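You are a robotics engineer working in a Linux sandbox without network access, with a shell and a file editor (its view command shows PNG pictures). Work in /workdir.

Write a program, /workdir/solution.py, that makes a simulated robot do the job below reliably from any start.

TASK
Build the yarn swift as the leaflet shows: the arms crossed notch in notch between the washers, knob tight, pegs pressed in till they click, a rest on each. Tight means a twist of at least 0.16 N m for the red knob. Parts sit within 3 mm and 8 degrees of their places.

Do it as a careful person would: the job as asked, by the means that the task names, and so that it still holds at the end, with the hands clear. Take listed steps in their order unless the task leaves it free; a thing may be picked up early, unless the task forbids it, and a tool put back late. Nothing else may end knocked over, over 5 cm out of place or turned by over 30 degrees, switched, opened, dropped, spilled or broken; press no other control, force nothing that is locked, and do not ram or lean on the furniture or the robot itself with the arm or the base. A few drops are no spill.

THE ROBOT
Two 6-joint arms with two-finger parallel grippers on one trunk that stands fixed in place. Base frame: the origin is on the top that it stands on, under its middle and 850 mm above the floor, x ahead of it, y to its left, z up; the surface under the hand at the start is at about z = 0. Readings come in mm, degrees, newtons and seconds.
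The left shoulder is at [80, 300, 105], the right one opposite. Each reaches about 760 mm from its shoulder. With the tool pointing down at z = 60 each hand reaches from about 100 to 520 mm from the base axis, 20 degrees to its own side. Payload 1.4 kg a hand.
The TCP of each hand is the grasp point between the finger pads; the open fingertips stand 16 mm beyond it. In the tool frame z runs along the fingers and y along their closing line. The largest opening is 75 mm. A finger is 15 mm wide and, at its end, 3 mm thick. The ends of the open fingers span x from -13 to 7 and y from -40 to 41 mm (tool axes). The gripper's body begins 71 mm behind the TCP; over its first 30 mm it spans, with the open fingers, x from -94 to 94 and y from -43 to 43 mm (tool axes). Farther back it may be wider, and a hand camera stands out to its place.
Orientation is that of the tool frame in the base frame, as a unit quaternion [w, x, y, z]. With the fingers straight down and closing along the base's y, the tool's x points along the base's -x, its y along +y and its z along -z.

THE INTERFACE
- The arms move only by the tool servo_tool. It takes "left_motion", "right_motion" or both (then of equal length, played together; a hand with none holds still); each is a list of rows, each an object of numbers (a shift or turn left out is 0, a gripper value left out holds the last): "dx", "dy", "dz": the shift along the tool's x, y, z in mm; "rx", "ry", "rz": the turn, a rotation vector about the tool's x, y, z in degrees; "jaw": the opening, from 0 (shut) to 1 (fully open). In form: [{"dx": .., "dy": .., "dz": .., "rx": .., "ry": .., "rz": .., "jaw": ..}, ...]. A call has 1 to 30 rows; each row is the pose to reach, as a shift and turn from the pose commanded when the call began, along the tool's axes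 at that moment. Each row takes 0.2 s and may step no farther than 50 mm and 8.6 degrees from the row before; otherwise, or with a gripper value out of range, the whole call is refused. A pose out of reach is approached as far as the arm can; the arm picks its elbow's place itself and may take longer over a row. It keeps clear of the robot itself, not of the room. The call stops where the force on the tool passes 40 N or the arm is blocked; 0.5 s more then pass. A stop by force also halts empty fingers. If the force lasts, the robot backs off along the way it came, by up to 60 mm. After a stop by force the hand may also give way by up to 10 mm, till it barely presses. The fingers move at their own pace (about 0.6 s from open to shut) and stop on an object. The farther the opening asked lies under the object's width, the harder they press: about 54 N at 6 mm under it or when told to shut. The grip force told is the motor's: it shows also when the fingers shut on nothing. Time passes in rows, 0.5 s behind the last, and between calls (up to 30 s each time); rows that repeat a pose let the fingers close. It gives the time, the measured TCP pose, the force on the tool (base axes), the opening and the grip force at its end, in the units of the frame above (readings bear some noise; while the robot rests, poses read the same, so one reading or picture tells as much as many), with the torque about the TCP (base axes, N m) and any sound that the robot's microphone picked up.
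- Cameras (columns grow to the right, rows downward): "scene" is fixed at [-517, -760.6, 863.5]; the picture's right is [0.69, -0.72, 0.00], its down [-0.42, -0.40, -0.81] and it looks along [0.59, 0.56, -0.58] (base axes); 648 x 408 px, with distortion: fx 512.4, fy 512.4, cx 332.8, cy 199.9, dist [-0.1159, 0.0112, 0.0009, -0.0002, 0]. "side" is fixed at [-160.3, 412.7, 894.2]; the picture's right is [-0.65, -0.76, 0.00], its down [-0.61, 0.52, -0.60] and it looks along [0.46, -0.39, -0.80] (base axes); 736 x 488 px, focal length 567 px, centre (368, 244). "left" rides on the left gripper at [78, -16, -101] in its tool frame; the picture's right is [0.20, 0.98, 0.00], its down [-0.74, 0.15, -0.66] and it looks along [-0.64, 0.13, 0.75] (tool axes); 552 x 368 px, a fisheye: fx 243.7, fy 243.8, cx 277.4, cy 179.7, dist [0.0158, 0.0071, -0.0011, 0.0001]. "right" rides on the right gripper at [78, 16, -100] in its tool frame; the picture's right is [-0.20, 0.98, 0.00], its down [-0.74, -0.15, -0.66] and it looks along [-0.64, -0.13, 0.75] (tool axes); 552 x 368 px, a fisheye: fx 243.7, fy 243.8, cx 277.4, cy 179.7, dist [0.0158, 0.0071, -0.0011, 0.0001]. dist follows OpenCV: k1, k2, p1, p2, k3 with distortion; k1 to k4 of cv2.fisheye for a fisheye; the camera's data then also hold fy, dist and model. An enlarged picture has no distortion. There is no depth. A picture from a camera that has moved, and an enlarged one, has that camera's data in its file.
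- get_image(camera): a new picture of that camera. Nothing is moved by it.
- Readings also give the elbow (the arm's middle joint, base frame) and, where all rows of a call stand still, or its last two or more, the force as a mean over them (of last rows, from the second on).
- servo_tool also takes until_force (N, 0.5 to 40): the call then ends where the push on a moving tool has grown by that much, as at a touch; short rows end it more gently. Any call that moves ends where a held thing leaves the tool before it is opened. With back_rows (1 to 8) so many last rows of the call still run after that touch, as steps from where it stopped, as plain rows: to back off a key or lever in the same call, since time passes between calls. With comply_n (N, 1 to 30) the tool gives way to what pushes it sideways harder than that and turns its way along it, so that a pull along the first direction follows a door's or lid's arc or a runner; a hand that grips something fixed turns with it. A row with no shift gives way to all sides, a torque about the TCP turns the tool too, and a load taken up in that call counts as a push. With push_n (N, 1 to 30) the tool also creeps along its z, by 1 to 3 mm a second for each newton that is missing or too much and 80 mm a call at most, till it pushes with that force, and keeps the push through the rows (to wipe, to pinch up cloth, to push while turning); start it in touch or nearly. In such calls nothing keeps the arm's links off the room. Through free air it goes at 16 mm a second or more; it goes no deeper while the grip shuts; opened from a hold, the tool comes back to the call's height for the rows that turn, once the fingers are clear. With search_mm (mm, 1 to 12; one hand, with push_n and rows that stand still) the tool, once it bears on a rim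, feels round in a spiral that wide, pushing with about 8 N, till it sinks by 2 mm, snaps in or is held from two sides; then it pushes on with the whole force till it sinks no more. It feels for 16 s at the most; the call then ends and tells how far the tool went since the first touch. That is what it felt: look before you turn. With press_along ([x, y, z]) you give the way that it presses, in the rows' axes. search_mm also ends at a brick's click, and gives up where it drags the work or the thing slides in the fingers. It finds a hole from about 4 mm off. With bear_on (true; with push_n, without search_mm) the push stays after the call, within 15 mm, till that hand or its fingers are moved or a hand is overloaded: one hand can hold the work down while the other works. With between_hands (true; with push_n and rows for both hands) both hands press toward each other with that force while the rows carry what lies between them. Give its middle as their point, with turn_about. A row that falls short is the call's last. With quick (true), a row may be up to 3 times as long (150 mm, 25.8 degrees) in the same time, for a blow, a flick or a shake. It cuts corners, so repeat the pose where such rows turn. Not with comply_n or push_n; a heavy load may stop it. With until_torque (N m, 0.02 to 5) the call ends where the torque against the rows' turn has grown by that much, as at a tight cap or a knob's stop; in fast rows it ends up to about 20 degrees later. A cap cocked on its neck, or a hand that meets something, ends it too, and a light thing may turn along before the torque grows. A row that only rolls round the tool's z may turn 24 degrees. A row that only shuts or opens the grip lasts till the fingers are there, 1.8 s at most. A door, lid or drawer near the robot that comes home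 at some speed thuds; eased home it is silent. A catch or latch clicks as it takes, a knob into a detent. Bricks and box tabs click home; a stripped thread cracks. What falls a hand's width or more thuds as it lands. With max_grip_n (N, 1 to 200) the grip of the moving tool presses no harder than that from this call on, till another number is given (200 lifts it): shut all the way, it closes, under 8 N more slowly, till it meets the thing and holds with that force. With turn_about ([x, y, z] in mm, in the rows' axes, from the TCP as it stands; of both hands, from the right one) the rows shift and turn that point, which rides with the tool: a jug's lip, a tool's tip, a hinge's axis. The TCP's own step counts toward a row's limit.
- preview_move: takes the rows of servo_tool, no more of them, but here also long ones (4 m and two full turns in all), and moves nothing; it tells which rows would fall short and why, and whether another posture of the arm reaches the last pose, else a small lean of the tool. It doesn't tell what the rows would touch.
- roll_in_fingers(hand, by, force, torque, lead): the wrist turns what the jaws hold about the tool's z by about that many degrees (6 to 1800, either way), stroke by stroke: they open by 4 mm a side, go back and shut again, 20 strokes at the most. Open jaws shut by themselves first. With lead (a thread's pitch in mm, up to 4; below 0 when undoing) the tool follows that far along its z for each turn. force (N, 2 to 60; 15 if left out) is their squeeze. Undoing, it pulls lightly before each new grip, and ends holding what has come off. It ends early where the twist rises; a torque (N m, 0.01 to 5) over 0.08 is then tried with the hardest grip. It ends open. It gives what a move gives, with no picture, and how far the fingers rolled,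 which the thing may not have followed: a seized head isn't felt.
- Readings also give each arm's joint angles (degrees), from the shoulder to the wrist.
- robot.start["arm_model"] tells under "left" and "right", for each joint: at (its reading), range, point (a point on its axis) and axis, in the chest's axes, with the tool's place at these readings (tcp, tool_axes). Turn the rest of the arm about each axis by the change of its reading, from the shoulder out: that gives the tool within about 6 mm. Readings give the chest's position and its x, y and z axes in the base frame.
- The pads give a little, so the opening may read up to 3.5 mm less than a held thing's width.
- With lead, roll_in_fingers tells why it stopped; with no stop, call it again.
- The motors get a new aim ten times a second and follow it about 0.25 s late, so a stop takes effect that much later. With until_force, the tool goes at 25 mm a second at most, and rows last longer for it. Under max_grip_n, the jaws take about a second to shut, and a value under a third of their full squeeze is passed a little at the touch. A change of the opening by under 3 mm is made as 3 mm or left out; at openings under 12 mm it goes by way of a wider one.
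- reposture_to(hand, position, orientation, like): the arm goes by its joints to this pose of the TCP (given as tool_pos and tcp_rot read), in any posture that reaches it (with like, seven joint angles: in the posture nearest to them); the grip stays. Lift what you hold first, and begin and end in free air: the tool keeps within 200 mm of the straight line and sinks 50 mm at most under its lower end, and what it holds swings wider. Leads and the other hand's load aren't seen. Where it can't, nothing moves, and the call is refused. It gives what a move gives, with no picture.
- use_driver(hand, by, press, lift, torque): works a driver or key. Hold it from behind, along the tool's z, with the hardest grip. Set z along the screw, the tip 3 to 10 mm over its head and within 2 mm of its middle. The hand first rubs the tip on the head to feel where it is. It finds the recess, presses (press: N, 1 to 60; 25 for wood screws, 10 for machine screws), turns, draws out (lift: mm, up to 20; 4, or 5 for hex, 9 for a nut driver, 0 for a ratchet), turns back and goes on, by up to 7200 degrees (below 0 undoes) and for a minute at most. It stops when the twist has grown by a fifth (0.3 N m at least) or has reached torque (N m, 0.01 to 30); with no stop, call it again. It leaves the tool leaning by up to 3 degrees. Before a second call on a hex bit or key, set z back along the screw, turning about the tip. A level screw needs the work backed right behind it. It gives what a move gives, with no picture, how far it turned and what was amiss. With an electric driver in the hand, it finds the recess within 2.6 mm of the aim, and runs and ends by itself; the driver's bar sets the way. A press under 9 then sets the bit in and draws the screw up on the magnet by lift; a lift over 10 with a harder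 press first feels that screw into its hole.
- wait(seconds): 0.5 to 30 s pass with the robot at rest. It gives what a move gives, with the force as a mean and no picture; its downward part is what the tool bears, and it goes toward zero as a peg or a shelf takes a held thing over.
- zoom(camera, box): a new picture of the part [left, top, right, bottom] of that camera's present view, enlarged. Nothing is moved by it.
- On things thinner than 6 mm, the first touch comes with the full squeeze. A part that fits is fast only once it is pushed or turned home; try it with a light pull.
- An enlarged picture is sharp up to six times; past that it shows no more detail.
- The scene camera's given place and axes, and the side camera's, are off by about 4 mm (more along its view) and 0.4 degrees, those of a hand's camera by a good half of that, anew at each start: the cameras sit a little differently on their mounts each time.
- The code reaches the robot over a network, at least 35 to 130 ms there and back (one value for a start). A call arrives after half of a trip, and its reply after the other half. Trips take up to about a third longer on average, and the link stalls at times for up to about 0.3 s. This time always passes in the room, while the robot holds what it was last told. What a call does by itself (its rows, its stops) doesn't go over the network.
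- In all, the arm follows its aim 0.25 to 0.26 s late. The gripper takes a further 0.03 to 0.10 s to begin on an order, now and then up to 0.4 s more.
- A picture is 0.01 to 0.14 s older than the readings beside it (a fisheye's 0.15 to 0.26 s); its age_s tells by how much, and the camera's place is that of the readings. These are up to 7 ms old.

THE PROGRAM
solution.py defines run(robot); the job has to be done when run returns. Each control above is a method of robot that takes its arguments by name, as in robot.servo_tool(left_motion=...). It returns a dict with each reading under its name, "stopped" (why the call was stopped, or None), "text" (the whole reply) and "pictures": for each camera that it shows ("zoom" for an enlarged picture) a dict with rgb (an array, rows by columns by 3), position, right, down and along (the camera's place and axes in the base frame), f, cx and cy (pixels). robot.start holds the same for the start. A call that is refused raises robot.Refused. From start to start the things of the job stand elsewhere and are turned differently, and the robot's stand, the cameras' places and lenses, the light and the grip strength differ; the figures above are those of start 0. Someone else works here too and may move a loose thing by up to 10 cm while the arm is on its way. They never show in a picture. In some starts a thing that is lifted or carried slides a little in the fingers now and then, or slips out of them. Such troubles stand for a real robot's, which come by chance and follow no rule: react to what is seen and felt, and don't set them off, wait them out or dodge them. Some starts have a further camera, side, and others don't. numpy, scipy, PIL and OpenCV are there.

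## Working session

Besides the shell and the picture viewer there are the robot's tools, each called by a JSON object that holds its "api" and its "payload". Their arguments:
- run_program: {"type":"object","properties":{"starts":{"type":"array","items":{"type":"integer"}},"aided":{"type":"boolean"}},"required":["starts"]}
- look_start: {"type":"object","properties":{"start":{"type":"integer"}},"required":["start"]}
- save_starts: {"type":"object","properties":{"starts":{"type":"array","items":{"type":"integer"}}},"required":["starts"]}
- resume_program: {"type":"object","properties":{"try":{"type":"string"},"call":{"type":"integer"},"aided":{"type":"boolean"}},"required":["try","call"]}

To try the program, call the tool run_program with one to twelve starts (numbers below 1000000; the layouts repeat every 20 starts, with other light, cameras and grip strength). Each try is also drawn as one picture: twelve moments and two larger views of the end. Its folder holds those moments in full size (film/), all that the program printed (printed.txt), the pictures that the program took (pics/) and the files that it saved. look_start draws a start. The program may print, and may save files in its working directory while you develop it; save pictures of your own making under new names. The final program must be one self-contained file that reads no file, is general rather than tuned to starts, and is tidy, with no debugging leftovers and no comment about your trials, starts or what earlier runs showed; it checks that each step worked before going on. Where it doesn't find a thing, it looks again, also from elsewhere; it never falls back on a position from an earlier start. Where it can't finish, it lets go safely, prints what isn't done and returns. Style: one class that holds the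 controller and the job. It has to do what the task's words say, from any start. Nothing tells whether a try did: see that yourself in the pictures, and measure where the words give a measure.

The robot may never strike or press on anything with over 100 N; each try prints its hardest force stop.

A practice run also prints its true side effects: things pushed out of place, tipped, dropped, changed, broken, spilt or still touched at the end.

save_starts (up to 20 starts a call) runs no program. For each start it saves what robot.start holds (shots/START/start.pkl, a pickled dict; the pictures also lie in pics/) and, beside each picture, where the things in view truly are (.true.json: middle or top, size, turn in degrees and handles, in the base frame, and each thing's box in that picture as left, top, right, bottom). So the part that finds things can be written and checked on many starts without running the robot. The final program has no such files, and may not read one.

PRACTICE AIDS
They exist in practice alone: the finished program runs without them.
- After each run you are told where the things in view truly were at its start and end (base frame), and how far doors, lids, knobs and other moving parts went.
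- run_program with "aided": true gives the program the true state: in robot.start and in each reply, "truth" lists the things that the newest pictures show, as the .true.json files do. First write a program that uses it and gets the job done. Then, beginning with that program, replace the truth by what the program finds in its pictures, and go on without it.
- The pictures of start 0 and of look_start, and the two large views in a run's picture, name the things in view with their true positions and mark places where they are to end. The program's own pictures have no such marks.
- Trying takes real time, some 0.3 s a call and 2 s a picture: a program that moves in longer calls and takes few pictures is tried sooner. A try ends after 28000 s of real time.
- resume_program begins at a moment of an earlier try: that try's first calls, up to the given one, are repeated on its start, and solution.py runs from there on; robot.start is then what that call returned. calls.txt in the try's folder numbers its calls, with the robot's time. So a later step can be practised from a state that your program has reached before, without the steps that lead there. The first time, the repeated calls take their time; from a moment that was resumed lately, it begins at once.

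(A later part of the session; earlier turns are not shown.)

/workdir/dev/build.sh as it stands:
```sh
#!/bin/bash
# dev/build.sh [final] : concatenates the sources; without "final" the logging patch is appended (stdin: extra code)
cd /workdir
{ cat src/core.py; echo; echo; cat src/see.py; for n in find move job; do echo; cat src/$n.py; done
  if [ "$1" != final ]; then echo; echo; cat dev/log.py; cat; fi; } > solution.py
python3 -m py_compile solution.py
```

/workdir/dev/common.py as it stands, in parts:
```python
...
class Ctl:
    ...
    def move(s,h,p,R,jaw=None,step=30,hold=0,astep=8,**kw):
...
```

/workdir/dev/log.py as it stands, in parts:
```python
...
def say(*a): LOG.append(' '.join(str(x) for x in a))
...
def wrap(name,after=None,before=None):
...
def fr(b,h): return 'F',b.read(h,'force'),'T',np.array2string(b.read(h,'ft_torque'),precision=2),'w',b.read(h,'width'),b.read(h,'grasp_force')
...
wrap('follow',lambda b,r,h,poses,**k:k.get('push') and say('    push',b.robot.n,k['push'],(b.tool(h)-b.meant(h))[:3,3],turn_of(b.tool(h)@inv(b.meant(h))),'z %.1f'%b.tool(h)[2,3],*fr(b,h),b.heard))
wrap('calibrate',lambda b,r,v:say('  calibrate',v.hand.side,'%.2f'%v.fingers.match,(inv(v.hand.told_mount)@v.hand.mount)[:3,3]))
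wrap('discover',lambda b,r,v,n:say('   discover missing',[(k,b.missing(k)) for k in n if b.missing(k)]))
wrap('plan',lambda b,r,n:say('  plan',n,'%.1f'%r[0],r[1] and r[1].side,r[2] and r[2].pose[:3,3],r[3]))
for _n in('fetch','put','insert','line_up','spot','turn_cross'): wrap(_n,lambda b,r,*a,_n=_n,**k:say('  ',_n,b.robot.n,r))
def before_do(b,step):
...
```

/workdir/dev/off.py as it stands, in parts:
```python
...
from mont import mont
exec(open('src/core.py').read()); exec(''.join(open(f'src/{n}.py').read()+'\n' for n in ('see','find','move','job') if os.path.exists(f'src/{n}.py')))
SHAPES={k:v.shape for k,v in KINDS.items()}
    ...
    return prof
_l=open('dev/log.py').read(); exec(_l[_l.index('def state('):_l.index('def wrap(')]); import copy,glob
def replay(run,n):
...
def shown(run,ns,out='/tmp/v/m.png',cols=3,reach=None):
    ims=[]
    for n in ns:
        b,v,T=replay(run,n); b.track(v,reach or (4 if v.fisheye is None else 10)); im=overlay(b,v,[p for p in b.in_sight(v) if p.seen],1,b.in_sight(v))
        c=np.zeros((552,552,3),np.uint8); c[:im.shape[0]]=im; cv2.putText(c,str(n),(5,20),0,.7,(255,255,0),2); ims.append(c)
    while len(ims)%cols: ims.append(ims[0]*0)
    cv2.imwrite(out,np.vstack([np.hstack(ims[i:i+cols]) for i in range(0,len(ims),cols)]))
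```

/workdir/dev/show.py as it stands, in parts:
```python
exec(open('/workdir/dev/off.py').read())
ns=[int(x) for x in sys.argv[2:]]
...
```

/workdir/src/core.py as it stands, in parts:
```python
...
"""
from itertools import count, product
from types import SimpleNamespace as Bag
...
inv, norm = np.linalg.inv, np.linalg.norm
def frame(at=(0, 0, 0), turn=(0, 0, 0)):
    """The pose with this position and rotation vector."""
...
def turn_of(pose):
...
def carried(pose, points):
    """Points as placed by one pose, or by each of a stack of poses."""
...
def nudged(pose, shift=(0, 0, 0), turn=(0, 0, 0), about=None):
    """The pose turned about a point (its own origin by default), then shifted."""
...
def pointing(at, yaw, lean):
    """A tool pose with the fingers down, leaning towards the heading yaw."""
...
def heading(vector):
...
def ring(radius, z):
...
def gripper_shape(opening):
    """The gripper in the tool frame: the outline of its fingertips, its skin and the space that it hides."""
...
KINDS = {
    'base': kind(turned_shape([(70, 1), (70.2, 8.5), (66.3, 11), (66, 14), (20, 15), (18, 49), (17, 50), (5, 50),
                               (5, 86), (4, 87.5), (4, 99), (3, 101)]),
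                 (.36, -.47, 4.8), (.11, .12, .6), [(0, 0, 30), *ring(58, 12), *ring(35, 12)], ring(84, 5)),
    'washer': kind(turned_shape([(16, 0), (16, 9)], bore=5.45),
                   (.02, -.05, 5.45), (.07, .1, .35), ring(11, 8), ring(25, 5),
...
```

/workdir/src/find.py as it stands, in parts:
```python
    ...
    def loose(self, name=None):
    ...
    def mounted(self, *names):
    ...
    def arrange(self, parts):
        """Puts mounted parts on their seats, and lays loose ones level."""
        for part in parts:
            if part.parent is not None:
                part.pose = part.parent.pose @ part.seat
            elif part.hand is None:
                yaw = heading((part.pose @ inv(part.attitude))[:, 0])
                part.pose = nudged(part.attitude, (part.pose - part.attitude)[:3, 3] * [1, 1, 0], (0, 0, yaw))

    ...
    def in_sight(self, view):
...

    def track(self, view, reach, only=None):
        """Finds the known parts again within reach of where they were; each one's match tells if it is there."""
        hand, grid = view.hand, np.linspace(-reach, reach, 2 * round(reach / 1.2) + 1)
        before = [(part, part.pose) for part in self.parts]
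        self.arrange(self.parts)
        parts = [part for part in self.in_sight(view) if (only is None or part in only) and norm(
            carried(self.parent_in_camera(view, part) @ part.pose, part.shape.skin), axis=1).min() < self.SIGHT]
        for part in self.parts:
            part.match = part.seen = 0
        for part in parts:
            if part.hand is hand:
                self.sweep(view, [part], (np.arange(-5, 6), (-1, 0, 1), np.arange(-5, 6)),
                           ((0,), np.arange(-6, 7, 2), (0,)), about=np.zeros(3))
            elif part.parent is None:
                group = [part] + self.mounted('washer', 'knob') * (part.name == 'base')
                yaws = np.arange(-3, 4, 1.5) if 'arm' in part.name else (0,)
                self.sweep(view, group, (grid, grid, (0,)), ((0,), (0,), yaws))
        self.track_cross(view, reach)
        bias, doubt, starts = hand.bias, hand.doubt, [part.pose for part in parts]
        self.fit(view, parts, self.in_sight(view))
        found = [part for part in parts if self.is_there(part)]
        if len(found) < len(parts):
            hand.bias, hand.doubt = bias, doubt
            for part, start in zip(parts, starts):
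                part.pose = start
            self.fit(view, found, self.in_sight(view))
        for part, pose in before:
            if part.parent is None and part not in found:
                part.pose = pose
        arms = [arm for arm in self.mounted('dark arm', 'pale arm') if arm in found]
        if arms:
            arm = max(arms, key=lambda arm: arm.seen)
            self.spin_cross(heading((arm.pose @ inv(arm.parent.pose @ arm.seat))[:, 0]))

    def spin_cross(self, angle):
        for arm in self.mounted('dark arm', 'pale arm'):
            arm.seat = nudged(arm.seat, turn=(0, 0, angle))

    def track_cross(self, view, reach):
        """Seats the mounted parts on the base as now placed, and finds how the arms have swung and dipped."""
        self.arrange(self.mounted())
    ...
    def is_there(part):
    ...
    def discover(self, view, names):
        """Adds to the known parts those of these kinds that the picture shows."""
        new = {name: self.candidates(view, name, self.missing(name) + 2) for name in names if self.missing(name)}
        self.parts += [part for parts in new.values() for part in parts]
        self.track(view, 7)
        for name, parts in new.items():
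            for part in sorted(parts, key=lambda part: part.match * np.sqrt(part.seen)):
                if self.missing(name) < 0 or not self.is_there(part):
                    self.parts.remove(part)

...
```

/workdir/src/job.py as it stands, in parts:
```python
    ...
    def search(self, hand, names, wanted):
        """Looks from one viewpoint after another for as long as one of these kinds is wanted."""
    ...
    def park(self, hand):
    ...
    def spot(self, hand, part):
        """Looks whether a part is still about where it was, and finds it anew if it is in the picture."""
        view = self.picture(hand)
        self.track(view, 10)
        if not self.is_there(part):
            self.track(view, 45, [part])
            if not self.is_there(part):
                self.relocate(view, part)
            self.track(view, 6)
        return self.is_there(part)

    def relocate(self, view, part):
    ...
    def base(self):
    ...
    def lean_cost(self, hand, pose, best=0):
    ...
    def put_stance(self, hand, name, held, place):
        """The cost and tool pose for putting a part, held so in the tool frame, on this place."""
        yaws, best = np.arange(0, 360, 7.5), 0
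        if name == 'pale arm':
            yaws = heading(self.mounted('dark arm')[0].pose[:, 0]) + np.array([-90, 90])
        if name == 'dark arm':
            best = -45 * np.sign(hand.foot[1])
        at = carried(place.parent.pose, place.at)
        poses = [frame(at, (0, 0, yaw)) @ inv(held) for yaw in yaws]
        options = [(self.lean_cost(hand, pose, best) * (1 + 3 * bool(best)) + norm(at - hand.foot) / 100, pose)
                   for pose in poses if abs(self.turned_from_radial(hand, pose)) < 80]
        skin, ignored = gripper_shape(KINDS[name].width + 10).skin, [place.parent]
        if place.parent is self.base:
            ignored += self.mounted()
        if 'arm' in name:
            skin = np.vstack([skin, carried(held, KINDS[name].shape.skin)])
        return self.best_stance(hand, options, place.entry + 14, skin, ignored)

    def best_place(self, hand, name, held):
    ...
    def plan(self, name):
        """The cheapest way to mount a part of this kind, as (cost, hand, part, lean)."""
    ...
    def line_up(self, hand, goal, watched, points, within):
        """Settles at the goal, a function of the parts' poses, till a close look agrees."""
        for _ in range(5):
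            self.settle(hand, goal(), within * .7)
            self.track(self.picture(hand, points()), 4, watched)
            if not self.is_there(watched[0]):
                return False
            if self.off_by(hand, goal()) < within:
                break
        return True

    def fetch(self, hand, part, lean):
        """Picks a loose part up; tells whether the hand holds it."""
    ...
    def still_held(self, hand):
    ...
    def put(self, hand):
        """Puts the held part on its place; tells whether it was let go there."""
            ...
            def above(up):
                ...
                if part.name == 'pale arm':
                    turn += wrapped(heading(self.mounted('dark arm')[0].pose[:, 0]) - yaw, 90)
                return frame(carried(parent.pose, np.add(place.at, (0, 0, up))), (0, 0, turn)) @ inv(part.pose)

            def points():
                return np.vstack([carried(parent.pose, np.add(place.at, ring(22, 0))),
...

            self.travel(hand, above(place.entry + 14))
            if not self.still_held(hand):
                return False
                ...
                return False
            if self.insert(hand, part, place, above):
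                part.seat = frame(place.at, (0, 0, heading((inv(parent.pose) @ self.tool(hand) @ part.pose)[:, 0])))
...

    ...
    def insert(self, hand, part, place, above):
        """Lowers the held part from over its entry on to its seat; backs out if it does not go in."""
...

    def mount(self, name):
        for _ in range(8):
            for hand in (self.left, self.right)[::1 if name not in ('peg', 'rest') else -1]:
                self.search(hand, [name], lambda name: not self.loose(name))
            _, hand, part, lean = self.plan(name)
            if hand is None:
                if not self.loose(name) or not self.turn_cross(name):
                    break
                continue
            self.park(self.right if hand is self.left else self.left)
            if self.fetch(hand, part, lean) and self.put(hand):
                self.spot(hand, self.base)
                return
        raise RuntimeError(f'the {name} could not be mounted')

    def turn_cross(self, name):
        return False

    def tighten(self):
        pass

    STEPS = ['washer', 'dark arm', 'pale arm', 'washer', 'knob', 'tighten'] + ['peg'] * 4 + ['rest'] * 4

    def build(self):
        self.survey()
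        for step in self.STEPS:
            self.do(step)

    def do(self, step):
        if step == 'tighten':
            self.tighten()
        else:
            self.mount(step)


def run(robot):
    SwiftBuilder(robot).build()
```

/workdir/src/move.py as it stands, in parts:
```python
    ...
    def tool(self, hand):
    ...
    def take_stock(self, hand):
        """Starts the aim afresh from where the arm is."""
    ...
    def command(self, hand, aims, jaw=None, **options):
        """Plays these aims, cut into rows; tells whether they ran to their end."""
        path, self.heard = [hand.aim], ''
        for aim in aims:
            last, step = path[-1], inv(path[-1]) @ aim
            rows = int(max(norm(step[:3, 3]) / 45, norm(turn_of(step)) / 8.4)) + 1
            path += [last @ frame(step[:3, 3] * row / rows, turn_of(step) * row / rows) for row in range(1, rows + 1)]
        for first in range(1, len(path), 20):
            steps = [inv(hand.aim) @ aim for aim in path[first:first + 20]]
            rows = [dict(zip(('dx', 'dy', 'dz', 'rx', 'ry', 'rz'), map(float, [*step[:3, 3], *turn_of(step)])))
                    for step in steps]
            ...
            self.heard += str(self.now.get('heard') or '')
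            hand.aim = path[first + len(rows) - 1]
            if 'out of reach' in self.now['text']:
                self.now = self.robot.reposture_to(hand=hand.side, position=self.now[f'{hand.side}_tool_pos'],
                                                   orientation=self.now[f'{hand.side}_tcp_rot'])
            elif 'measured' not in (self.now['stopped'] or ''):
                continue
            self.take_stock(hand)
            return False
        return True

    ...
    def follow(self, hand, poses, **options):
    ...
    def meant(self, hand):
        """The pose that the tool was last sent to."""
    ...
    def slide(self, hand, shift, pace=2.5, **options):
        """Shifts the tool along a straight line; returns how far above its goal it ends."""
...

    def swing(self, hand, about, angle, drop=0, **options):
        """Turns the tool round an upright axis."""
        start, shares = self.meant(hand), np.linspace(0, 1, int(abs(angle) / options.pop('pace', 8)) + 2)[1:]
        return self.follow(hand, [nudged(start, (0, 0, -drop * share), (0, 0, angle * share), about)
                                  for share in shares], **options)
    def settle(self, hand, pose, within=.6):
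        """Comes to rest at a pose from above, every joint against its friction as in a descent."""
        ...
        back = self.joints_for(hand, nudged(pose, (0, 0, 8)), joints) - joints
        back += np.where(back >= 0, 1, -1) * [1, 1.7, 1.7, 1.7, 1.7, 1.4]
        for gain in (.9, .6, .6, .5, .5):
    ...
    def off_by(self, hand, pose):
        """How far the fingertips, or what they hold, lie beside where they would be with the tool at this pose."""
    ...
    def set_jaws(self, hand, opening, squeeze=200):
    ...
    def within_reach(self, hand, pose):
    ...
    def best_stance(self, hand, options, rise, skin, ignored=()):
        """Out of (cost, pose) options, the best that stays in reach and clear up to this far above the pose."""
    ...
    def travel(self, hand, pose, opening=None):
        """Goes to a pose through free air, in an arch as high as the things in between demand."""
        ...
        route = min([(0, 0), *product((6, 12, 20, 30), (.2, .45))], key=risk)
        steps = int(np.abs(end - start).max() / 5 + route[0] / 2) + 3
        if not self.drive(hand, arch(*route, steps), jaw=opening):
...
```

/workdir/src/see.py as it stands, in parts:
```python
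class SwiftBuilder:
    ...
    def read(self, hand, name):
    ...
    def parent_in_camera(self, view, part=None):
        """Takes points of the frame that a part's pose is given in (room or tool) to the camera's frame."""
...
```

View /tmp/v/m.png

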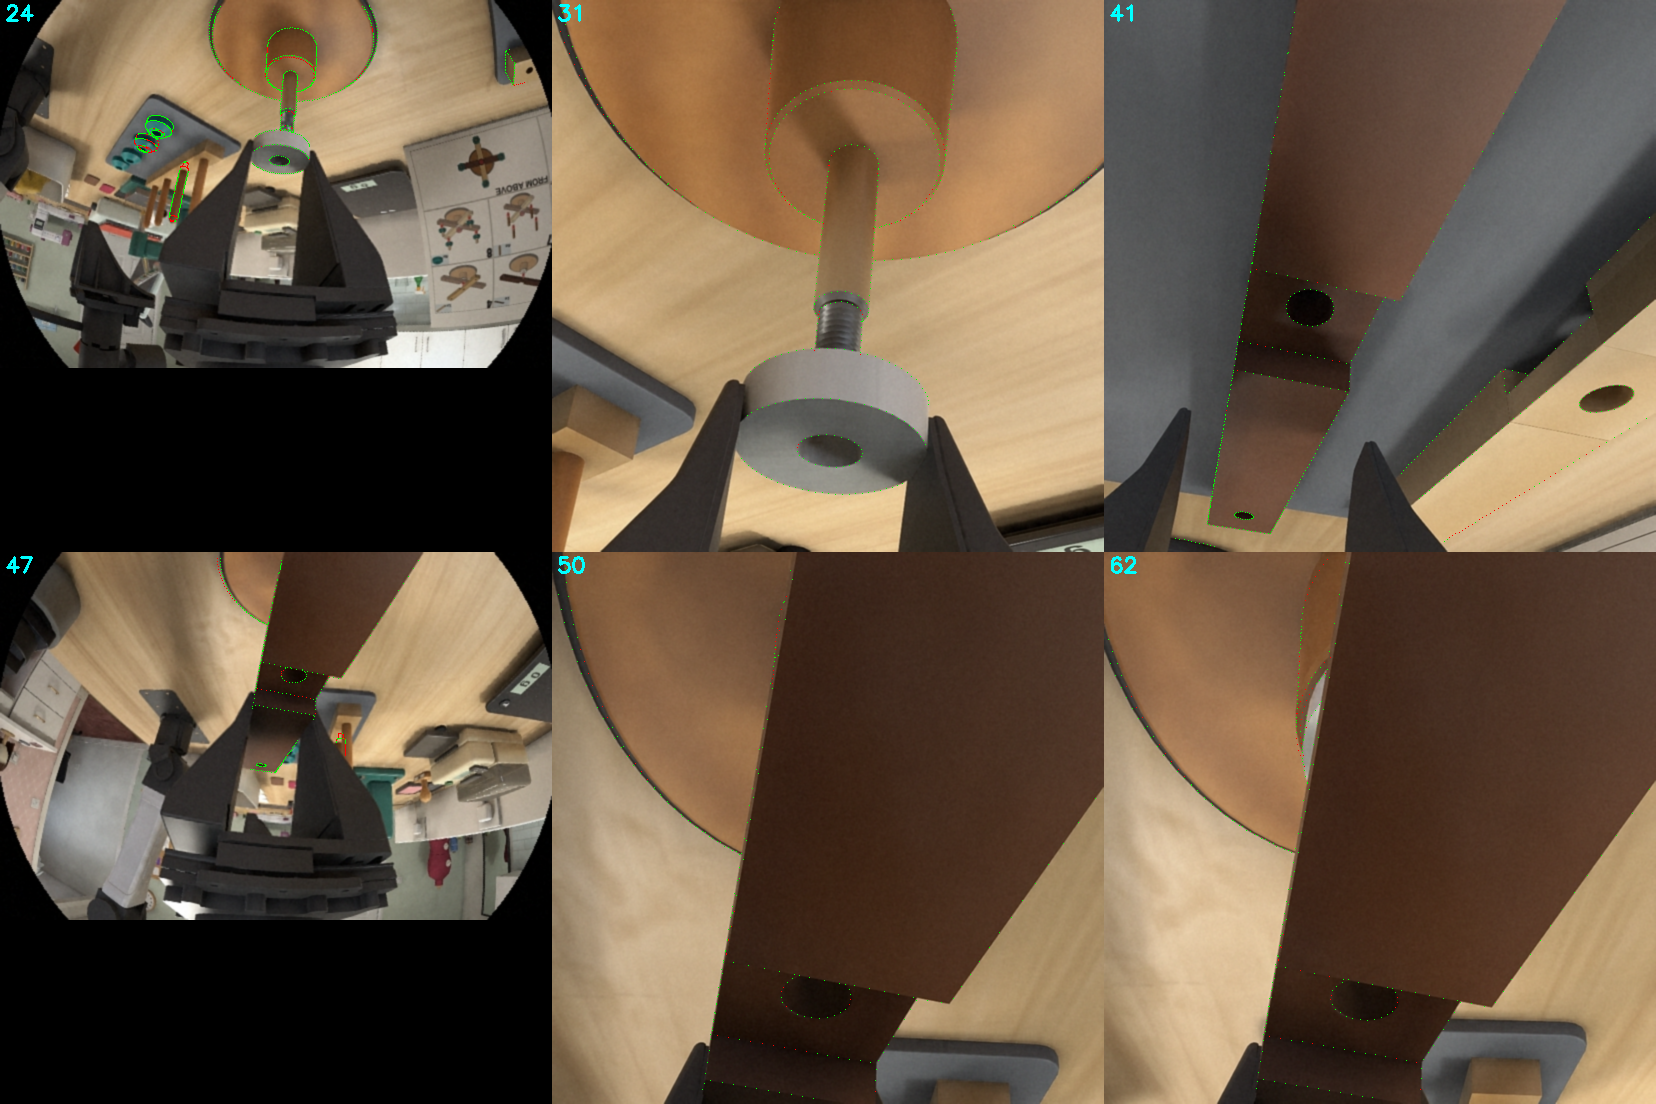

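```bash
cd /workdir; python3 - <<'E'
def sub(f,a,b):
    s=open(f).read(); assert a in s,(f,a); open(f,'w').write(s.replace(a,b))
sub('src/move.py',"""            if 'out of reach' in self.now['text']:
                self.now = self.robot.reposture_to(hand=hand.side, position=self.now[f'{hand.side}_tool_pos'],
                                                   orientation=self.now[f'{hand.side}_tcp_rot'])
            elif 'measured' not in (self.now['stopped'] or ''):
                continue
            self.take_stock(hand)
            return False
""","""            if 'measured' in (self.now['stopped'] or '') or 'out of reach' in self.now['text']:
                self.take_stock(hand)
                return False
""")
sub('src/move.py',"""            rows = int(max(norm(step[:3, 3]) / 45, norm(turn_of(step)) / 8.4)) + 1
""","""            rows = int(max(norm(step[:3, 3]) / 45, norm(turn_of(step)) / 8.4) / pace) + 1
""")
sub('src/move.py',"""        path, self.heard = [hand.aim], ''
""","""        path, pace, self.heard = [hand.aim], 2.5 if options.get('quick') else 1, ''
""")
sub('src/move.py',"""        for first in range(1, len(path), 20):
            steps = [inv(hand.aim) @ aim for aim in path[first:first + 20]]
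""","""        while len(path) > 1:
            steps = list(takewhile(lambda step: norm(turn_of(step)) < 155, inv(hand.aim) @ np.array(path[1:31])))
""")
sub('src/move.py',"""            hand.aim = path[first + len(rows) - 1]
""","""            path = path[len(rows):]
            hand.aim = path[0]
""")
sub('src/move.py',"np.where(back >= 0, 1, -1)","np.where(back > -.05, 1, -1)")
sub('src/move.py','''    def swing(self, hand, about, angle, drop=0, **options):
        """Turns the tool round an upright axis."""
        start, shares = self.meant(hand), np.linspace(0, 1, int(abs(angle) / options.pop('pace', 8)) + 2)[1:]
''','''    def swing(self, hand, about, angle, pace, drop=0, **options):
        """Turns the tool round an upright axis, by pace degrees a row."""
        start, shares = self.meant(hand), np.linspace(0, 1, int(abs(angle) / pace) + 2)[1:]
''')
sub('src/move.py',"""        steps = int(np.abs(end - start).max() / 5 + route[0] / 2) + 3""","""        steps = int(np.abs(end - start).max() / 6.5 + route[0] / 3) + 3""")
sub('src/core.py',"from itertools import count, product","from itertools import count, product, takewhile")
sub('src/find.py',"""        parts = [part for part in self.in_sight(view) if (only is None or part in only) and norm(
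            carried(self.parent_in_camera(view, part) @ part.pose, part.shape.skin), axis=1).min() < self.SIGHT]
""","""        parts = [part for part in self.in_sight(view) if only is None or part in only]
""")
sub('src/find.py',"""        self.track(view, 7)
""","""        self.track(view, 7, self.nearby(view, self.SIGHT))
""")
sub('src/find.py',"""    def track(self, view, reach, only=None):""","""    def nearby(self, view, distance):
        return [part for part in self.in_sight(view) if norm(
            carried(self.parent_in_camera(view, part) @ part.pose, part.shape.skin), axis=1).min() < distance]

    def track(self, view, reach, only):""")
sub('src/find.py',"if only is None or part in only]","if part in only]")
sub('src/find.py',"""        self.track_cross(view, reach)
""","""        self.track_cross(view, min(reach, 12))
""")
sub('src/job.py',"""        self.track(view, 10)
        if not self.is_there(part):
            self.track(view, 45, [part])
            if not self.is_there(part):
                self.relocate(view, part)
            self.track(view, 6)
        return self.is_there(part)
""","""        self.track(view, 10, [part, *self.nearby(view, 230)])
        if not self.is_there(part):
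            self.track(view, 45, [part])
            if not self.is_there(part):
                self.relocate(view, part)
            self.track(view, 6, [part, *self.nearby(view, 230)])
        arms = self.mounted('dark arm', 'pale arm')
        if part is self.base and arms and self.is_there(part):
            for spin in (20, -40, 60, -80, 100, -120, 140, -160, 80):
                if max(arm.match * (arm.seen > 40) for arm in arms) > .6:
                    break
                self.spin_cross(spin)
                self.track(view, 10, [part, *self.nearby(view, 230)])
        return self.is_there(part)
""")
sub('src/job.py',"""        at = carried(place.parent.pose, place.at)
""","""        at = carried(place.parent.pose, place.at)
        stretch = (max(0, norm((at - hand.foot)[:2]) - (420 if place.parent is self.base else 330)) / 30) ** 2
""")
sub('src/job.py',"+ norm(at - hand.foot) / 100, pose)","+ stretch, pose)")
s=open('src/job.py').read()
a=s.index("            self.travel(hand, above(place.entry + 14))"); b=s.index("            if self.insert(hand, part, place, above):")
s=s[:a]+"""            aside = frame((0, -32 * np.sign(hand.mount[1, 3]) * ('arm' in part.name), 0))
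            self.travel(hand, above(place.entry + 16) @ aside)
            if not self.still_held(hand):
                return False
            if not self.spot(hand, self.base) or self.off_by(hand, above(place.entry + 16) @ aside) > 25:
                continue
            within = 9 if 'arm' in part.name else .6 if part.name == 'peg' else 1.1
            if not self.line_up(hand, lambda: above(place.entry + 6) @ aside, [parent, part, self.base, *self.mounted()],
                                points, within):
                continue
            if 'arm' in part.name:
                self.follow(hand, [above(place.entry + 12) @ aside, above(place.entry + 12)])
                self.settle(hand, above(place.entry + 6), .7)
            if not self.still_held(hand):
                return False
"""+s[b:]
s=s.replace("within * .7)","min(within * .8, 2))")
a=s.index("    def mount(self, name):"); b=s.index("    STEPS = [")
s=s[:a]+'''    def mount(self, name):
        for _ in range(8):
            for hand in (self.left, self.right)[::1 if name not in ('peg', 'rest') else -1]:
                self.search(hand, [name], lambda name: not self.loose(name))
            if not self.loose(name):
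                break
            if name in ('pale arm', 'peg', 'rest'):
                self.bring_round(self.left if name == 'pale arm' else self.right, name)
            _, hand, part, lean = self.plan(name)
            if hand is None:
                break
            self.park(self.other(hand))
            if self.fetch(hand, part, lean) and self.put(hand):
                self.spot(hand, self.base)
                return
        raise RuntimeError(f'the {name} could not be mounted')

    def other(self, hand):
        return self.right if hand is self.left else self.left

    def bring_round(self, hand, name):
        """Turns the cross until a free place for such a part lies well for this hand."""
        for _ in range(4):
            best = np.inf, 0
            for angle in sorted(range(-180, 181, 15), key=abs):
                effort = 4 * bool(angle) + abs(angle) / 60
                if effort < best[0]:
                    self.spin_cross(angle)
                    for rank, lean in enumerate(KINDS[name].leans[:2]):
                        cost = self.best_place(hand, name, inv(self.grip(name, 0, lean)))[0]
                        best = min(best, (cost + effort + 2 * rank, angle))
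                    self.spin_cross(-angle)
            if not best[1] or not any(self.turn_cross(hand, np.clip(best[1], -most, most)) for most in (105, 60, 30)):
                return

    def turn_cross(self, hand, angle):
        """Takes a peg, or a bare end of an arm, loosely between the fingers and leads it round."""
        pegs, axis, options = self.mounted('peg'), self.base.pose[:3, 3], []
        for arm, x in product(self.mounted('dark arm', 'pale arm'), (-112, 112)):
            part = next((peg for peg in pegs if peg.parent is arm and peg.seat[0, 3] * x > 0), arm)
            for yaw, lean in product((0, 180), (15, 28)):
                grip = pointing((x, 0, 12 if part is arm else 85), yaw, lean) @ frame((0, 0, -6))
                poses = [nudged(arm.pose @ grip, turn=(0, 0, share * angle), about=axis) for share in (0, .5, 1)]
                skin = gripper_shape(KINDS[part.name].width + 24).skin
                cost = self.best_stance(hand, [(lean / 15, poses[0])], 45, skin, [part])[0]
                if cost < np.inf and all(self.within_reach(hand, nudged(pose, (0, 0, up)))
                                         for pose in poses[1:] for up in (0, 45)):
                    options.append((cost + max(self.lean_cost(hand, pose) for pose in poses), part, arm, grip))
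        if not options:
            return False
        _, part, arm, grip = min(options, key=lambda option: option[0])
        width = KINDS[part.name].width
        self.park(self.other(hand))
        self.travel(hand, nudged(arm.pose @ grip, (0, 0, 45)), width + 24)
        if self.spot(hand, self.base) and self.off_by(hand, nudged(arm.pose @ grip, (0, 0, 45))) < 30:
            self.settle(hand, nudged(arm.pose @ grip, (0, 0, 38)), 2)
            if self.slide(hand, (0, 0, -38), pace=5) < 8:
                self.set_jaws(hand, width + 5)
                self.swing(hand, self.base.pose[:3, 3], angle, pace=4)
                self.spin_cross(angle)
                self.set_jaws(hand, width + 24)
            self.slide(hand, (0, 0, 45), pace=9)
            self.spot(hand, self.base)
        return True

    def screwing_stance(self, knob):
        """The hand, its pose on the knob, and how far it can turn each way from there."""
        options = []
        for hand, lean in product((self.right, self.left), (0, 10, 20, 30)):
            at = knob.pose[:3, 3]
            pose = frame(at) @ self.grip('knob', heading(at - hand.foot), lean)
            if self.within_reach(hand, nudged(pose, (0, 0, 26))):
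                back, forth = (sum(10 for _ in takewhile(
                    lambda angle: self.within_reach(hand, nudged(pose, turn=(0, 0, way * angle), about=at)),
                    range(10, 101, 10))) for way in (1, -1))
                options.append((back + forth - 2 * lean, hand, lean, back, forth))
        if not options:
            raise RuntimeError('the knob is out of reach')
        return max(options, key=lambda option: option[0])[1:]

    def tighten(self):
        """Screws the knob down stroke by stroke, then pulls it tight with the full grip."""
        knob = self.mounted('knob')[0]
        hand, lean, back, forth = self.screwing_stance(knob)
        self.park(self.other(hand))

        def over(up, lean=lean):
            at = carried(self.base.pose, knob.seat[:3, 3])
            return frame(at + (0, 0, up)) @ self.grip('knob', heading(at - hand.foot), lean)

        self.travel(hand, over(45, max(lean, 15)), 50)
        self.spot(hand, self.base)
        self.travel(hand, over(26))
        self.line_up(hand, lambda: over(24), [self.base, *self.mounted()],
                     lambda: carried(self.base.pose, [*ring(45, 70), *ring(15, 118)]), 1.2)
        self.slide(hand, (0, 0, (over(0) - self.tool(hand))[2, 3]))
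        axis, firm = self.base.pose[:3, 3], False
        self.swing(hand, axis, back, pace=16, quick=True)
        for _ in range(int(3400 / (back + forth)) + 4):
            start = self.tool(hand)
            self.set_jaws(hand, 0, 200 if firm else 25)
            drop = min((back + forth) / 360 * 1.25, knob.seat[2, 3] - 86)
            if firm:
                free = self.swing(hand, axis, -min(back + forth, 70), pace=3, push=4, until_torque=.25)
            else:
                free = self.swing(hand, axis, -(back + forth), pace=14, drop=drop, quick=True, until_torque=.13)
            turned = -heading((self.tool(hand) @ inv(start))[:, 0])
            turned = (turned + 20) % 360 - 20
            knob.seat = nudged(knob.seat, (0, 0, -min(turned / 360 * 1.25, knob.seat[2, 3] - 86)))
            self.set_jaws(hand, 46)
            if firm and not free and turned < 25:
                break
            firm = not free
            pose = nudged(over(0), turn=(0, 0, back), about=axis)
            self.follow(hand, [nudged(pose, turn=(0, 0, -angle), about=axis)
                               for angle in np.linspace(turned, 0, int(turned / 18) + 2)], quick=True)
        else:
            raise RuntimeError('the knob did not come tight')
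        self.slide(hand, (0, 0, 26), pace=7)
        self.travel(hand, over(50, max(lean, 15)))
        self.spot(hand, self.base)

'''+s[b:]
open('src/job.py','w').write(s)
sub('src/find.py',"""            arm.seat = nudged(arm.seat, turn=(0, 0, angle))
""","""            arm.seat = nudged(arm.seat, turn=(0, 0, angle))
        for part in self.mounted('dark arm', 'pale arm') + self.mounted('peg') + self.mounted('rest'):
            part.pose = nudged(part.pose, turn=(0, 0, angle), about=self.base.pose[:3, 3])
""")
sub('src/find.py',"""            self.spin_cross(heading((arm.pose @ inv(arm.parent.pose @ arm.seat))[:, 0]))
""","""            spin = heading((arm.pose @ inv(arm.parent.pose @ arm.seat))[:, 0])
            for arm in self.mounted('dark arm', 'pale arm'):
                arm.seat = nudged(arm.seat, turn=(0, 0, spin))
""")
sub('src/find.py',"""        for part in parts:
            if part.parent is not None:
                part.pose = part.parent.pose @ part.seat
""","""        for part in sorted(parts, key=lambda part: list(KINDS).index(part.name)):
            if part.parent is not None:
                part.pose = part.parent.pose @ part.seat
""")
sub('dev/log.py',"wrap('calibrate'","wrap('swing',lambda b,r,h,about,angle,*a,**k:say('    swing',b.robot.n,angle,r,(b.tool(h)-b.meant(h))[:3,3],'yaw %.0f'%heading(-b.tool(h)[:3,0]),*fr(b,h)))\nwrap('screwing_stance',lambda b,r,k:say('  screw',r[0].side,r[1:]))\nwrap('calibrate'")
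sub('dev/log.py',"lambda b,r,*a,_n=_n,**k:say('  ',_n,b.robot.n,r)","lambda b,r,*a,_n=_n,**k:say('  ',_n,b.robot.n,r,a[1] if _n=='turn_cross' else '')")
sub('dev/off.py',"b.track(v,reach or (4 if v.fisheye is None else 10))","b.track(v,reach or (4 if v.fisheye is None else 10),b.nearby(v,260))")
E
echo "STOP[0]=6" | dev/build.sh
```

```text
(no output)
```

{"api": "run_program", "payload": {"starts": [0,1,2,3], "aided": true}}

```text
start 0: the program ran to its end; ended at 382 s after 222 calls; force stops 0; side effects: none; picture: runs/023_start0/film.png
truly, at the start (base frame, mm): swift base middle [285.0, -20.0, 50.0], turned 0.0 degrees; dark swift arm middle [320.0, 285.0, 17.0], turned -90.0 degrees; nylon washer middle [251.0, 373.0, 13.0], turned -90.0 degrees; yarn rest middle [265.0, -226.0, 16.0], turned -90.0 degrees; yarn rest middle [265.0, -290.0, 16.0], turned -90.0 degrees; pale swift arm middle [395.0, 285.0, 17.0], turned -90.0 degrees; nylon washer middle [254.0, 288.0, 13.0], turned -18.0 degrees; yarn rest middle [265.0, -354.0, 16.0], turned -90.0 degrees; yarn rest middle [258.0, -409.0, 16.0], turned -15.0 degrees; swift peg middle [345.0, -226.0, 67.0], turned -90.0 degrees; swift peg middle [345.0, -290.0, 67.0], turned -90.0 degrees; swift peg middle [345.0, -354.0, 67.0], turned -90.0 degrees; swift peg middle [345.0, -418.0, 67.0], turned -90.0 degrees; red knob middle [235.0, 195.0, 20.0], turned -90.0 degrees; peg board middle [305.0, -322.0, 14.0], turned -90.0 degrees; arm board middle [305.0, 285.0, 4.0], turned -90.0 degrees
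truly, at the end (base frame, mm): swift base middle [285.0, -20.0, 50.0], turned 0.0 degrees; dark swift arm middle [285.0, -20.0, 68.0], turned -104.0 degrees; nylon washer middle [285.0, -20.0, 82.0], turned 175.0 degrees; yarn rest middle [265.0, -226.0, 16.0], turned -90.0 degrees; yarn rest middle [265.0, -290.0, 16.0], turned -90.0 degrees; pale swift arm middle [285.0, -20.0, 68.0], turned -15.0 degrees; nylon washer middle [285.0, -20.0, 55.0], turned -99.0 degrees; yarn rest middle [265.0, -354.0, 16.0], turned -90.0 degrees; yarn rest middle [258.0, -409.0, 16.0], turned -15.0 degrees; swift peg middle [345.0, -226.0, 67.0], turned -90.0 degrees; swift peg middle [345.0, -290.0, 67.0], turned -90.0 degrees; swift peg middle [345.0, -354.0, 67.0], turned -90.0 degrees; swift peg middle [345.0, -418.0, 67.0], turned -90.0 degrees; red knob middle [235.0, 195.0, 20.0], turned -90.0 degrees; arm board middle [305.0, 285.0, 4.0], turned -90.0 degrees; ball of yarn middle [280.0, 530.0, 30.0], turned 90.0 degrees
truly, parts that move: eyelet press ram slides from 0 (shut) to 22 (open) mm: -0 at the start, -0 to -0 on the way, -0 at the end; work table second drawer slides from 0 (shut) to 296 (open) mm: 0 at the start, 0 to 0 on the way, 0 at the end
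Traceback (most recent call last):
  File "solution.py", line 1183, in run
    else: b=SwiftBuilder(spy); b.build()
                               ~~~~~~~^^
  File "solution.py", line 1097, in build
    self.do(step)
    ~~~~~~~^^^^^^
  File "solution.py", line 1140, in g
    r=f(self,*a,**k)
  File "solution.py", line 1103, in do
    self.mount(step)
    ~~~~~~~~~~^^^^^^
  File "solution.py", line 985, in mount
    raise RuntimeError(f'the {name} could not be mounted')
RuntimeError: the knob could not be mounted

calls 222 steps 5 real 550

start 1: the program ran to its end; ended at 354 s after 182 calls; force stops 0; side effects: sw knob is still touched; picture: runs/023_start1/film.png
truly, at the start (base frame, mm): swift base middle [285.0, -20.0, 50.0], turned 0.0 degrees; dark swift arm middle [320.0, 285.0, 17.0], turned -90.0 degrees; nylon washer middle [235.0, 375.0, 13.0], turned -90.0 degrees; yarn rest middle [265.0, -226.0, 16.0], turned -90.0 degrees; yarn rest middle [265.0, -290.0, 16.0], turned -90.0 degrees; pale swift arm middle [395.0, 285.0, 17.0], turned -90.0 degrees; nylon washer middle [223.0, 273.0, 13.0], turned -109.0 degrees; yarn rest middle [265.0, -354.0, 16.0], turned -90.0 degrees; yarn rest middle [265.0, -418.0, 16.0], turned -90.0 degrees; swift peg middle [345.0, -226.0, 67.0], turned -90.0 degrees; swift peg middle [345.0, -290.0, 67.0], turned -90.0 degrees; swift peg middle [345.0, -354.0, 67.0], turned -90.0 degrees; swift peg middle [345.0, -418.0, 67.0], turned -90.0 degrees; red knob middle [235.0, 195.0, 20.0], turned -90.0 degrees; peg board middle [305.0, -322.0, 14.0], turned -90.0 degrees; arm board middle [305.0, 285.0, 4.0], turned -90.0 degrees
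truly, at the end (base frame, mm): swift base middle [285.0, -20.0, 50.0], turned 0.0 degrees; dark swift arm middle [285.0, -21.0, 68.0], turned -105.0 degrees; nylon washer middle [285.0, -21.0, 89.0], turned 171.0 degrees; yarn rest middle [265.0, -226.0, 16.0], turned -90.0 degrees; yarn rest middle [265.0, -290.0, 16.0], turned -90.0 degrees; pale swift arm middle [285.0, -20.0, 75.0], turned -14.0 degrees; nylon washer middle [285.0, -20.0, 55.0], turned 166.0 degrees; yarn rest middle [265.0, -354.0, 16.0], turned -90.0 degrees; yarn rest middle [265.0, -418.0, 16.0], turned -90.0 degrees; swift peg middle [345.0, -226.0, 67.0], turned -90.0 degrees; swift peg middle [345.0, -290.0, 67.0], turned -90.0 degrees; swift peg middle [345.0, -354.0, 67.0], turned -90.0 degrees; swift peg middle [345.0, -418.0, 67.0], turned -90.0 degrees; red knob middle [410.0, -73.0, 252.0], turned -132.0 degrees; parcel scale tare button middle [564.0, -145.0, 19.0], slid to -0.0 (shut 0.0, open 2.0); yarn swift leaflet middle [600.0, 208.0, 133.0], turned -90.0 degrees
truly, parts that move: eyelet press ram slides from 0 (shut) to 22 (open) mm: -0 at the start, -0 to -0 on the way, -0 at the end; work table second drawer slides from 0 (shut) to 296 (open) mm: 0 at the start, 0 to 0 on the way, 0 at the end; parcel scale tare button slides from 0 (shut) to 2 (open) mm: -0 at the start, -0 to -0 on the way, -0 at the end; label printer power switch turns from -7 (shut) to 7 (open) degrees: -7 at the start, -7 to -7 on the way, -7 at the end
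Traceback (most recent call last):
  File "solution.py", line 1183, in run
    else: b=SwiftBuilder(spy); b.build()
                               ~~~~~~~^^
  File "solution.py", line 1097, in build
    self.do(step)
    ~~~~~~~^^^^^^
  File "solution.py", line 1140, in g
    r=f(self,*a,**k)
  File "solution.py", line 1103, in do
    self.mount(step)
    ~~~~~~~~~~^^^^^^
  File "solution.py", line 985, in mount
    raise RuntimeError(f'the {name} could not be mounted')
RuntimeError: the knob could not be mounted

calls 182 steps 5 real 551

start 2: the program ran to its end; ended at 297 s after 181 calls; force stops 0; side effects: none; picture: runs/023_start2/film.png
truly, at the start (base frame, mm): swift base middle [285.0, -20.0, 50.0], turned 0.0 degrees; dark swift arm middle [305.0, 289.0, 17.0], turned -90.0 degrees; nylon washer middle [235.0, 375.0, 13.0], turned -90.0 degrees; yarn rest middle [265.0, -226.0, 16.0], turned -90.0 degrees; yarn rest middle [265.0, -290.0, 16.0], turned -90.0 degrees; pale swift arm middle [395.0, 285.0, 17.0], turned -90.0 degrees; nylon washer middle [247.0, 277.0, 13.0], turned 148.0 degrees; yarn rest middle [265.0, -354.0, 16.0], turned -90.0 degrees; yarn rest middle [275.0, -418.0, 16.0], turned -94.0 degrees; swift peg middle [345.0, -226.0, 67.0], turned -90.0 degrees; swift peg middle [345.0, -290.0, 67.0], turned -90.0 degrees; swift peg middle [345.0, -354.0, 67.0], turned -90.0 degrees; swift peg middle [345.0, -418.0, 67.0], turned -90.0 degrees; red knob middle [235.0, 195.0, 20.0], turned -90.0 degrees; peg board middle [305.0, -322.0, 14.0], turned -90.0 degrees; arm board middle [305.0, 285.0, 4.0], turned -90.0 degrees
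truly, at the end (base frame, mm): swift base middle [285.0, -20.0, 50.0], turned 0.0 degrees; dark swift arm middle [285.0, -20.0, 68.0], turned -105.0 degrees; nylon washer middle [285.0, -20.0, 82.0], turned 158.0 degrees; yarn rest middle [265.0, -226.0, 16.0], turned -90.0 degrees; yarn rest middle [265.0, -290.0, 16.0], turned -90.0 degrees; pale swift arm middle [285.0, -20.0, 68.0], turned -15.0 degrees; yarn rest middle [265.0, -354.0, 16.0], turned -90.0 degrees; yarn rest middle [275.0, -418.0, 16.0], turned -94.0 degrees; swift peg middle [345.0, -226.0, 67.0], turned -90.0 degrees; swift peg middle [345.0, -290.0, 67.0], turned -90.0 degrees; swift peg middle [345.0, -354.0, 67.0], turned -90.0 degrees; swift peg middle [345.0, -418.0, 67.0], turned -90.0 degrees; red knob middle [235.0, 195.0, 20.0], turned -90.0 degrees; arm board middle [305.0, 285.0, 4.0], turned -90.0 degrees; ball of yarn middle [280.0, 530.0, 30.0], turned 90.0 degrees; work table second drawer middle [75.0, 95.0, -146.0], slid to 0.0 (shut 0.0, open 296.0)
truly, parts that move: label printer power switch turns from -7 (shut) to 7 (open) degrees: -7 at the start, -7 to -7 on the way, -7 at the end; eyelet press ram slides from 0 (shut) to 22 (open) mm: -0 at the start, -0 to -0 on the way, -0 at the end; work table second drawer slides from 0 (shut) to 296 (open) mm: 0 at the start, 0 to 0 on the way, 0 at the end
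Traceback (most recent call last):
  File "solution.py", line 1183, in run
    else: b=SwiftBuilder(spy); b.build()
                               ~~~~~~~^^
  File "solution.py", line 1097, in build
    self.do(step)
    ~~~~~~~^^^^^^
  File "solution.py", line 1140, in g
    r=f(self,*a,**k)
  File "solution.py", line 1103, in do
    self.mount(step)
    ~~~~~~~~~~^^^^^^
  File "solution.py", line 985, in mount
    raise RuntimeError(f'the {name} could not be mounted')
RuntimeError: the knob could not be mounted

calls 181 steps 5 real 416

start 3: the program ran to its end; ended at 292 s after 182 calls; force stops 0; side effects: none; picture: runs/023_start3/film.png
truly, at the start (base frame, mm): swift base middle [280.0, -25.0, 50.0], turned -2.0 degrees; dark swift arm middle [320.0, 285.0, 17.0], turned -90.0 degrees; nylon washer middle [235.0, 360.0, 13.0], turned 119.0 degrees; yarn rest middle [268.0, -224.0, 16.0], turned -93.0 degrees; yarn rest middle [264.0, -288.0, 16.0], turned -93.0 degrees; pale swift arm middle [395.0, 285.0, 17.0], turned -90.0 degrees; nylon washer middle [235.0, 285.0, 13.0], turned -90.0 degrees; yarn rest middle [261.0, -352.0, 16.0], turned -93.0 degrees; yarn rest middle [257.0, -416.0, 16.0], turned -93.0 degrees; swift peg middle [348.0, -229.0, 67.0], turned -93.0 degrees; swift peg middle [344.0, -293.0, 67.0], turned -93.0 degrees; swift peg middle [340.0, -357.0, 67.0], turned -93.0 degrees; swift peg middle [337.0, -421.0, 67.0], turned -93.0 degrees; red knob middle [235.0, 195.0, 20.0], turned -90.0 degrees; peg board middle [302.0, -323.0, 14.0], turned -93.0 degrees; arm board middle [305.0, 285.0, 4.0], turned -90.0 degrees
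truly, at the end (base frame, mm): swift base middle [280.0, -25.0, 50.0], turned -2.0 degrees; dark swift arm middle [281.0, -25.0, 68.0], turned -105.0 degrees; nylon washer middle [281.0, -25.0, 82.0], turned 23.0 degrees; yarn rest middle [268.0, -224.0, 16.0], turned -93.0 degrees; yarn rest middle [264.0, -288.0, 16.0], turned -93.0 degrees; pale swift arm middle [281.0, -25.0, 68.0], turned -15.0 degrees; nylon washer middle [281.0, -26.0, 55.0], turned -175.0 degrees; yarn rest middle [261.0, -352.0, 16.0], turned -93.0 degrees; yarn rest middle [257.0, -416.0, 16.0], turned -93.0 degrees; swift peg middle [348.0, -229.0, 67.0], turned -93.0 degrees; swift peg middle [344.0, -293.0, 67.0], turned -93.0 degrees; swift peg middle [340.0, -357.0, 67.0], turned -93.0 degrees; swift peg middle [337.0, -421.0, 67.0], turned -93.0 degrees; red knob middle [235.0, 195.0, 20.0], turned -90.0 degrees; arm board middle [305.0, 285.0, 4.0], turned -90.0 degrees; work table second drawer middle [75.0, 95.0, -146.0], slid to 0.0 (shut 0.0, open 296.0)
truly, parts that move: label printer power switch turns from -7 (shut) to 7 (open) degrees: -7 at the start, -7 to -7 on the way, -7 at the end; eyelet press ram slides from 0 (shut) to 22 (open) mm: -0 at the start, -0 to -0 on the way, -0 at the end; work table second drawer slides from 0 (shut) to 296 (open) mm: 0 at the start, 0 to 0 on the way, 0 at the end
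Traceback (most recent call last):
  File "solution.py", line 1183, in run
    else: b=SwiftBuilder(spy); b.build()
                               ~~~~~~~^^
  File "solution.py", line 1097, in build
    self.do(step)
    ~~~~~~~^^^^^^
  File "solution.py", line 1140, in g
    r=f(self,*a,**k)
  File "solution.py", line 1103, in do
    self.mount(step)
    ~~~~~~~~~~^^^^^^
  File "solution.py", line 985, in mount
    raise RuntimeError(f'the {name} could not be mounted')
RuntimeError: the knob could not be mounted

calls 182 steps 5 real 403
```

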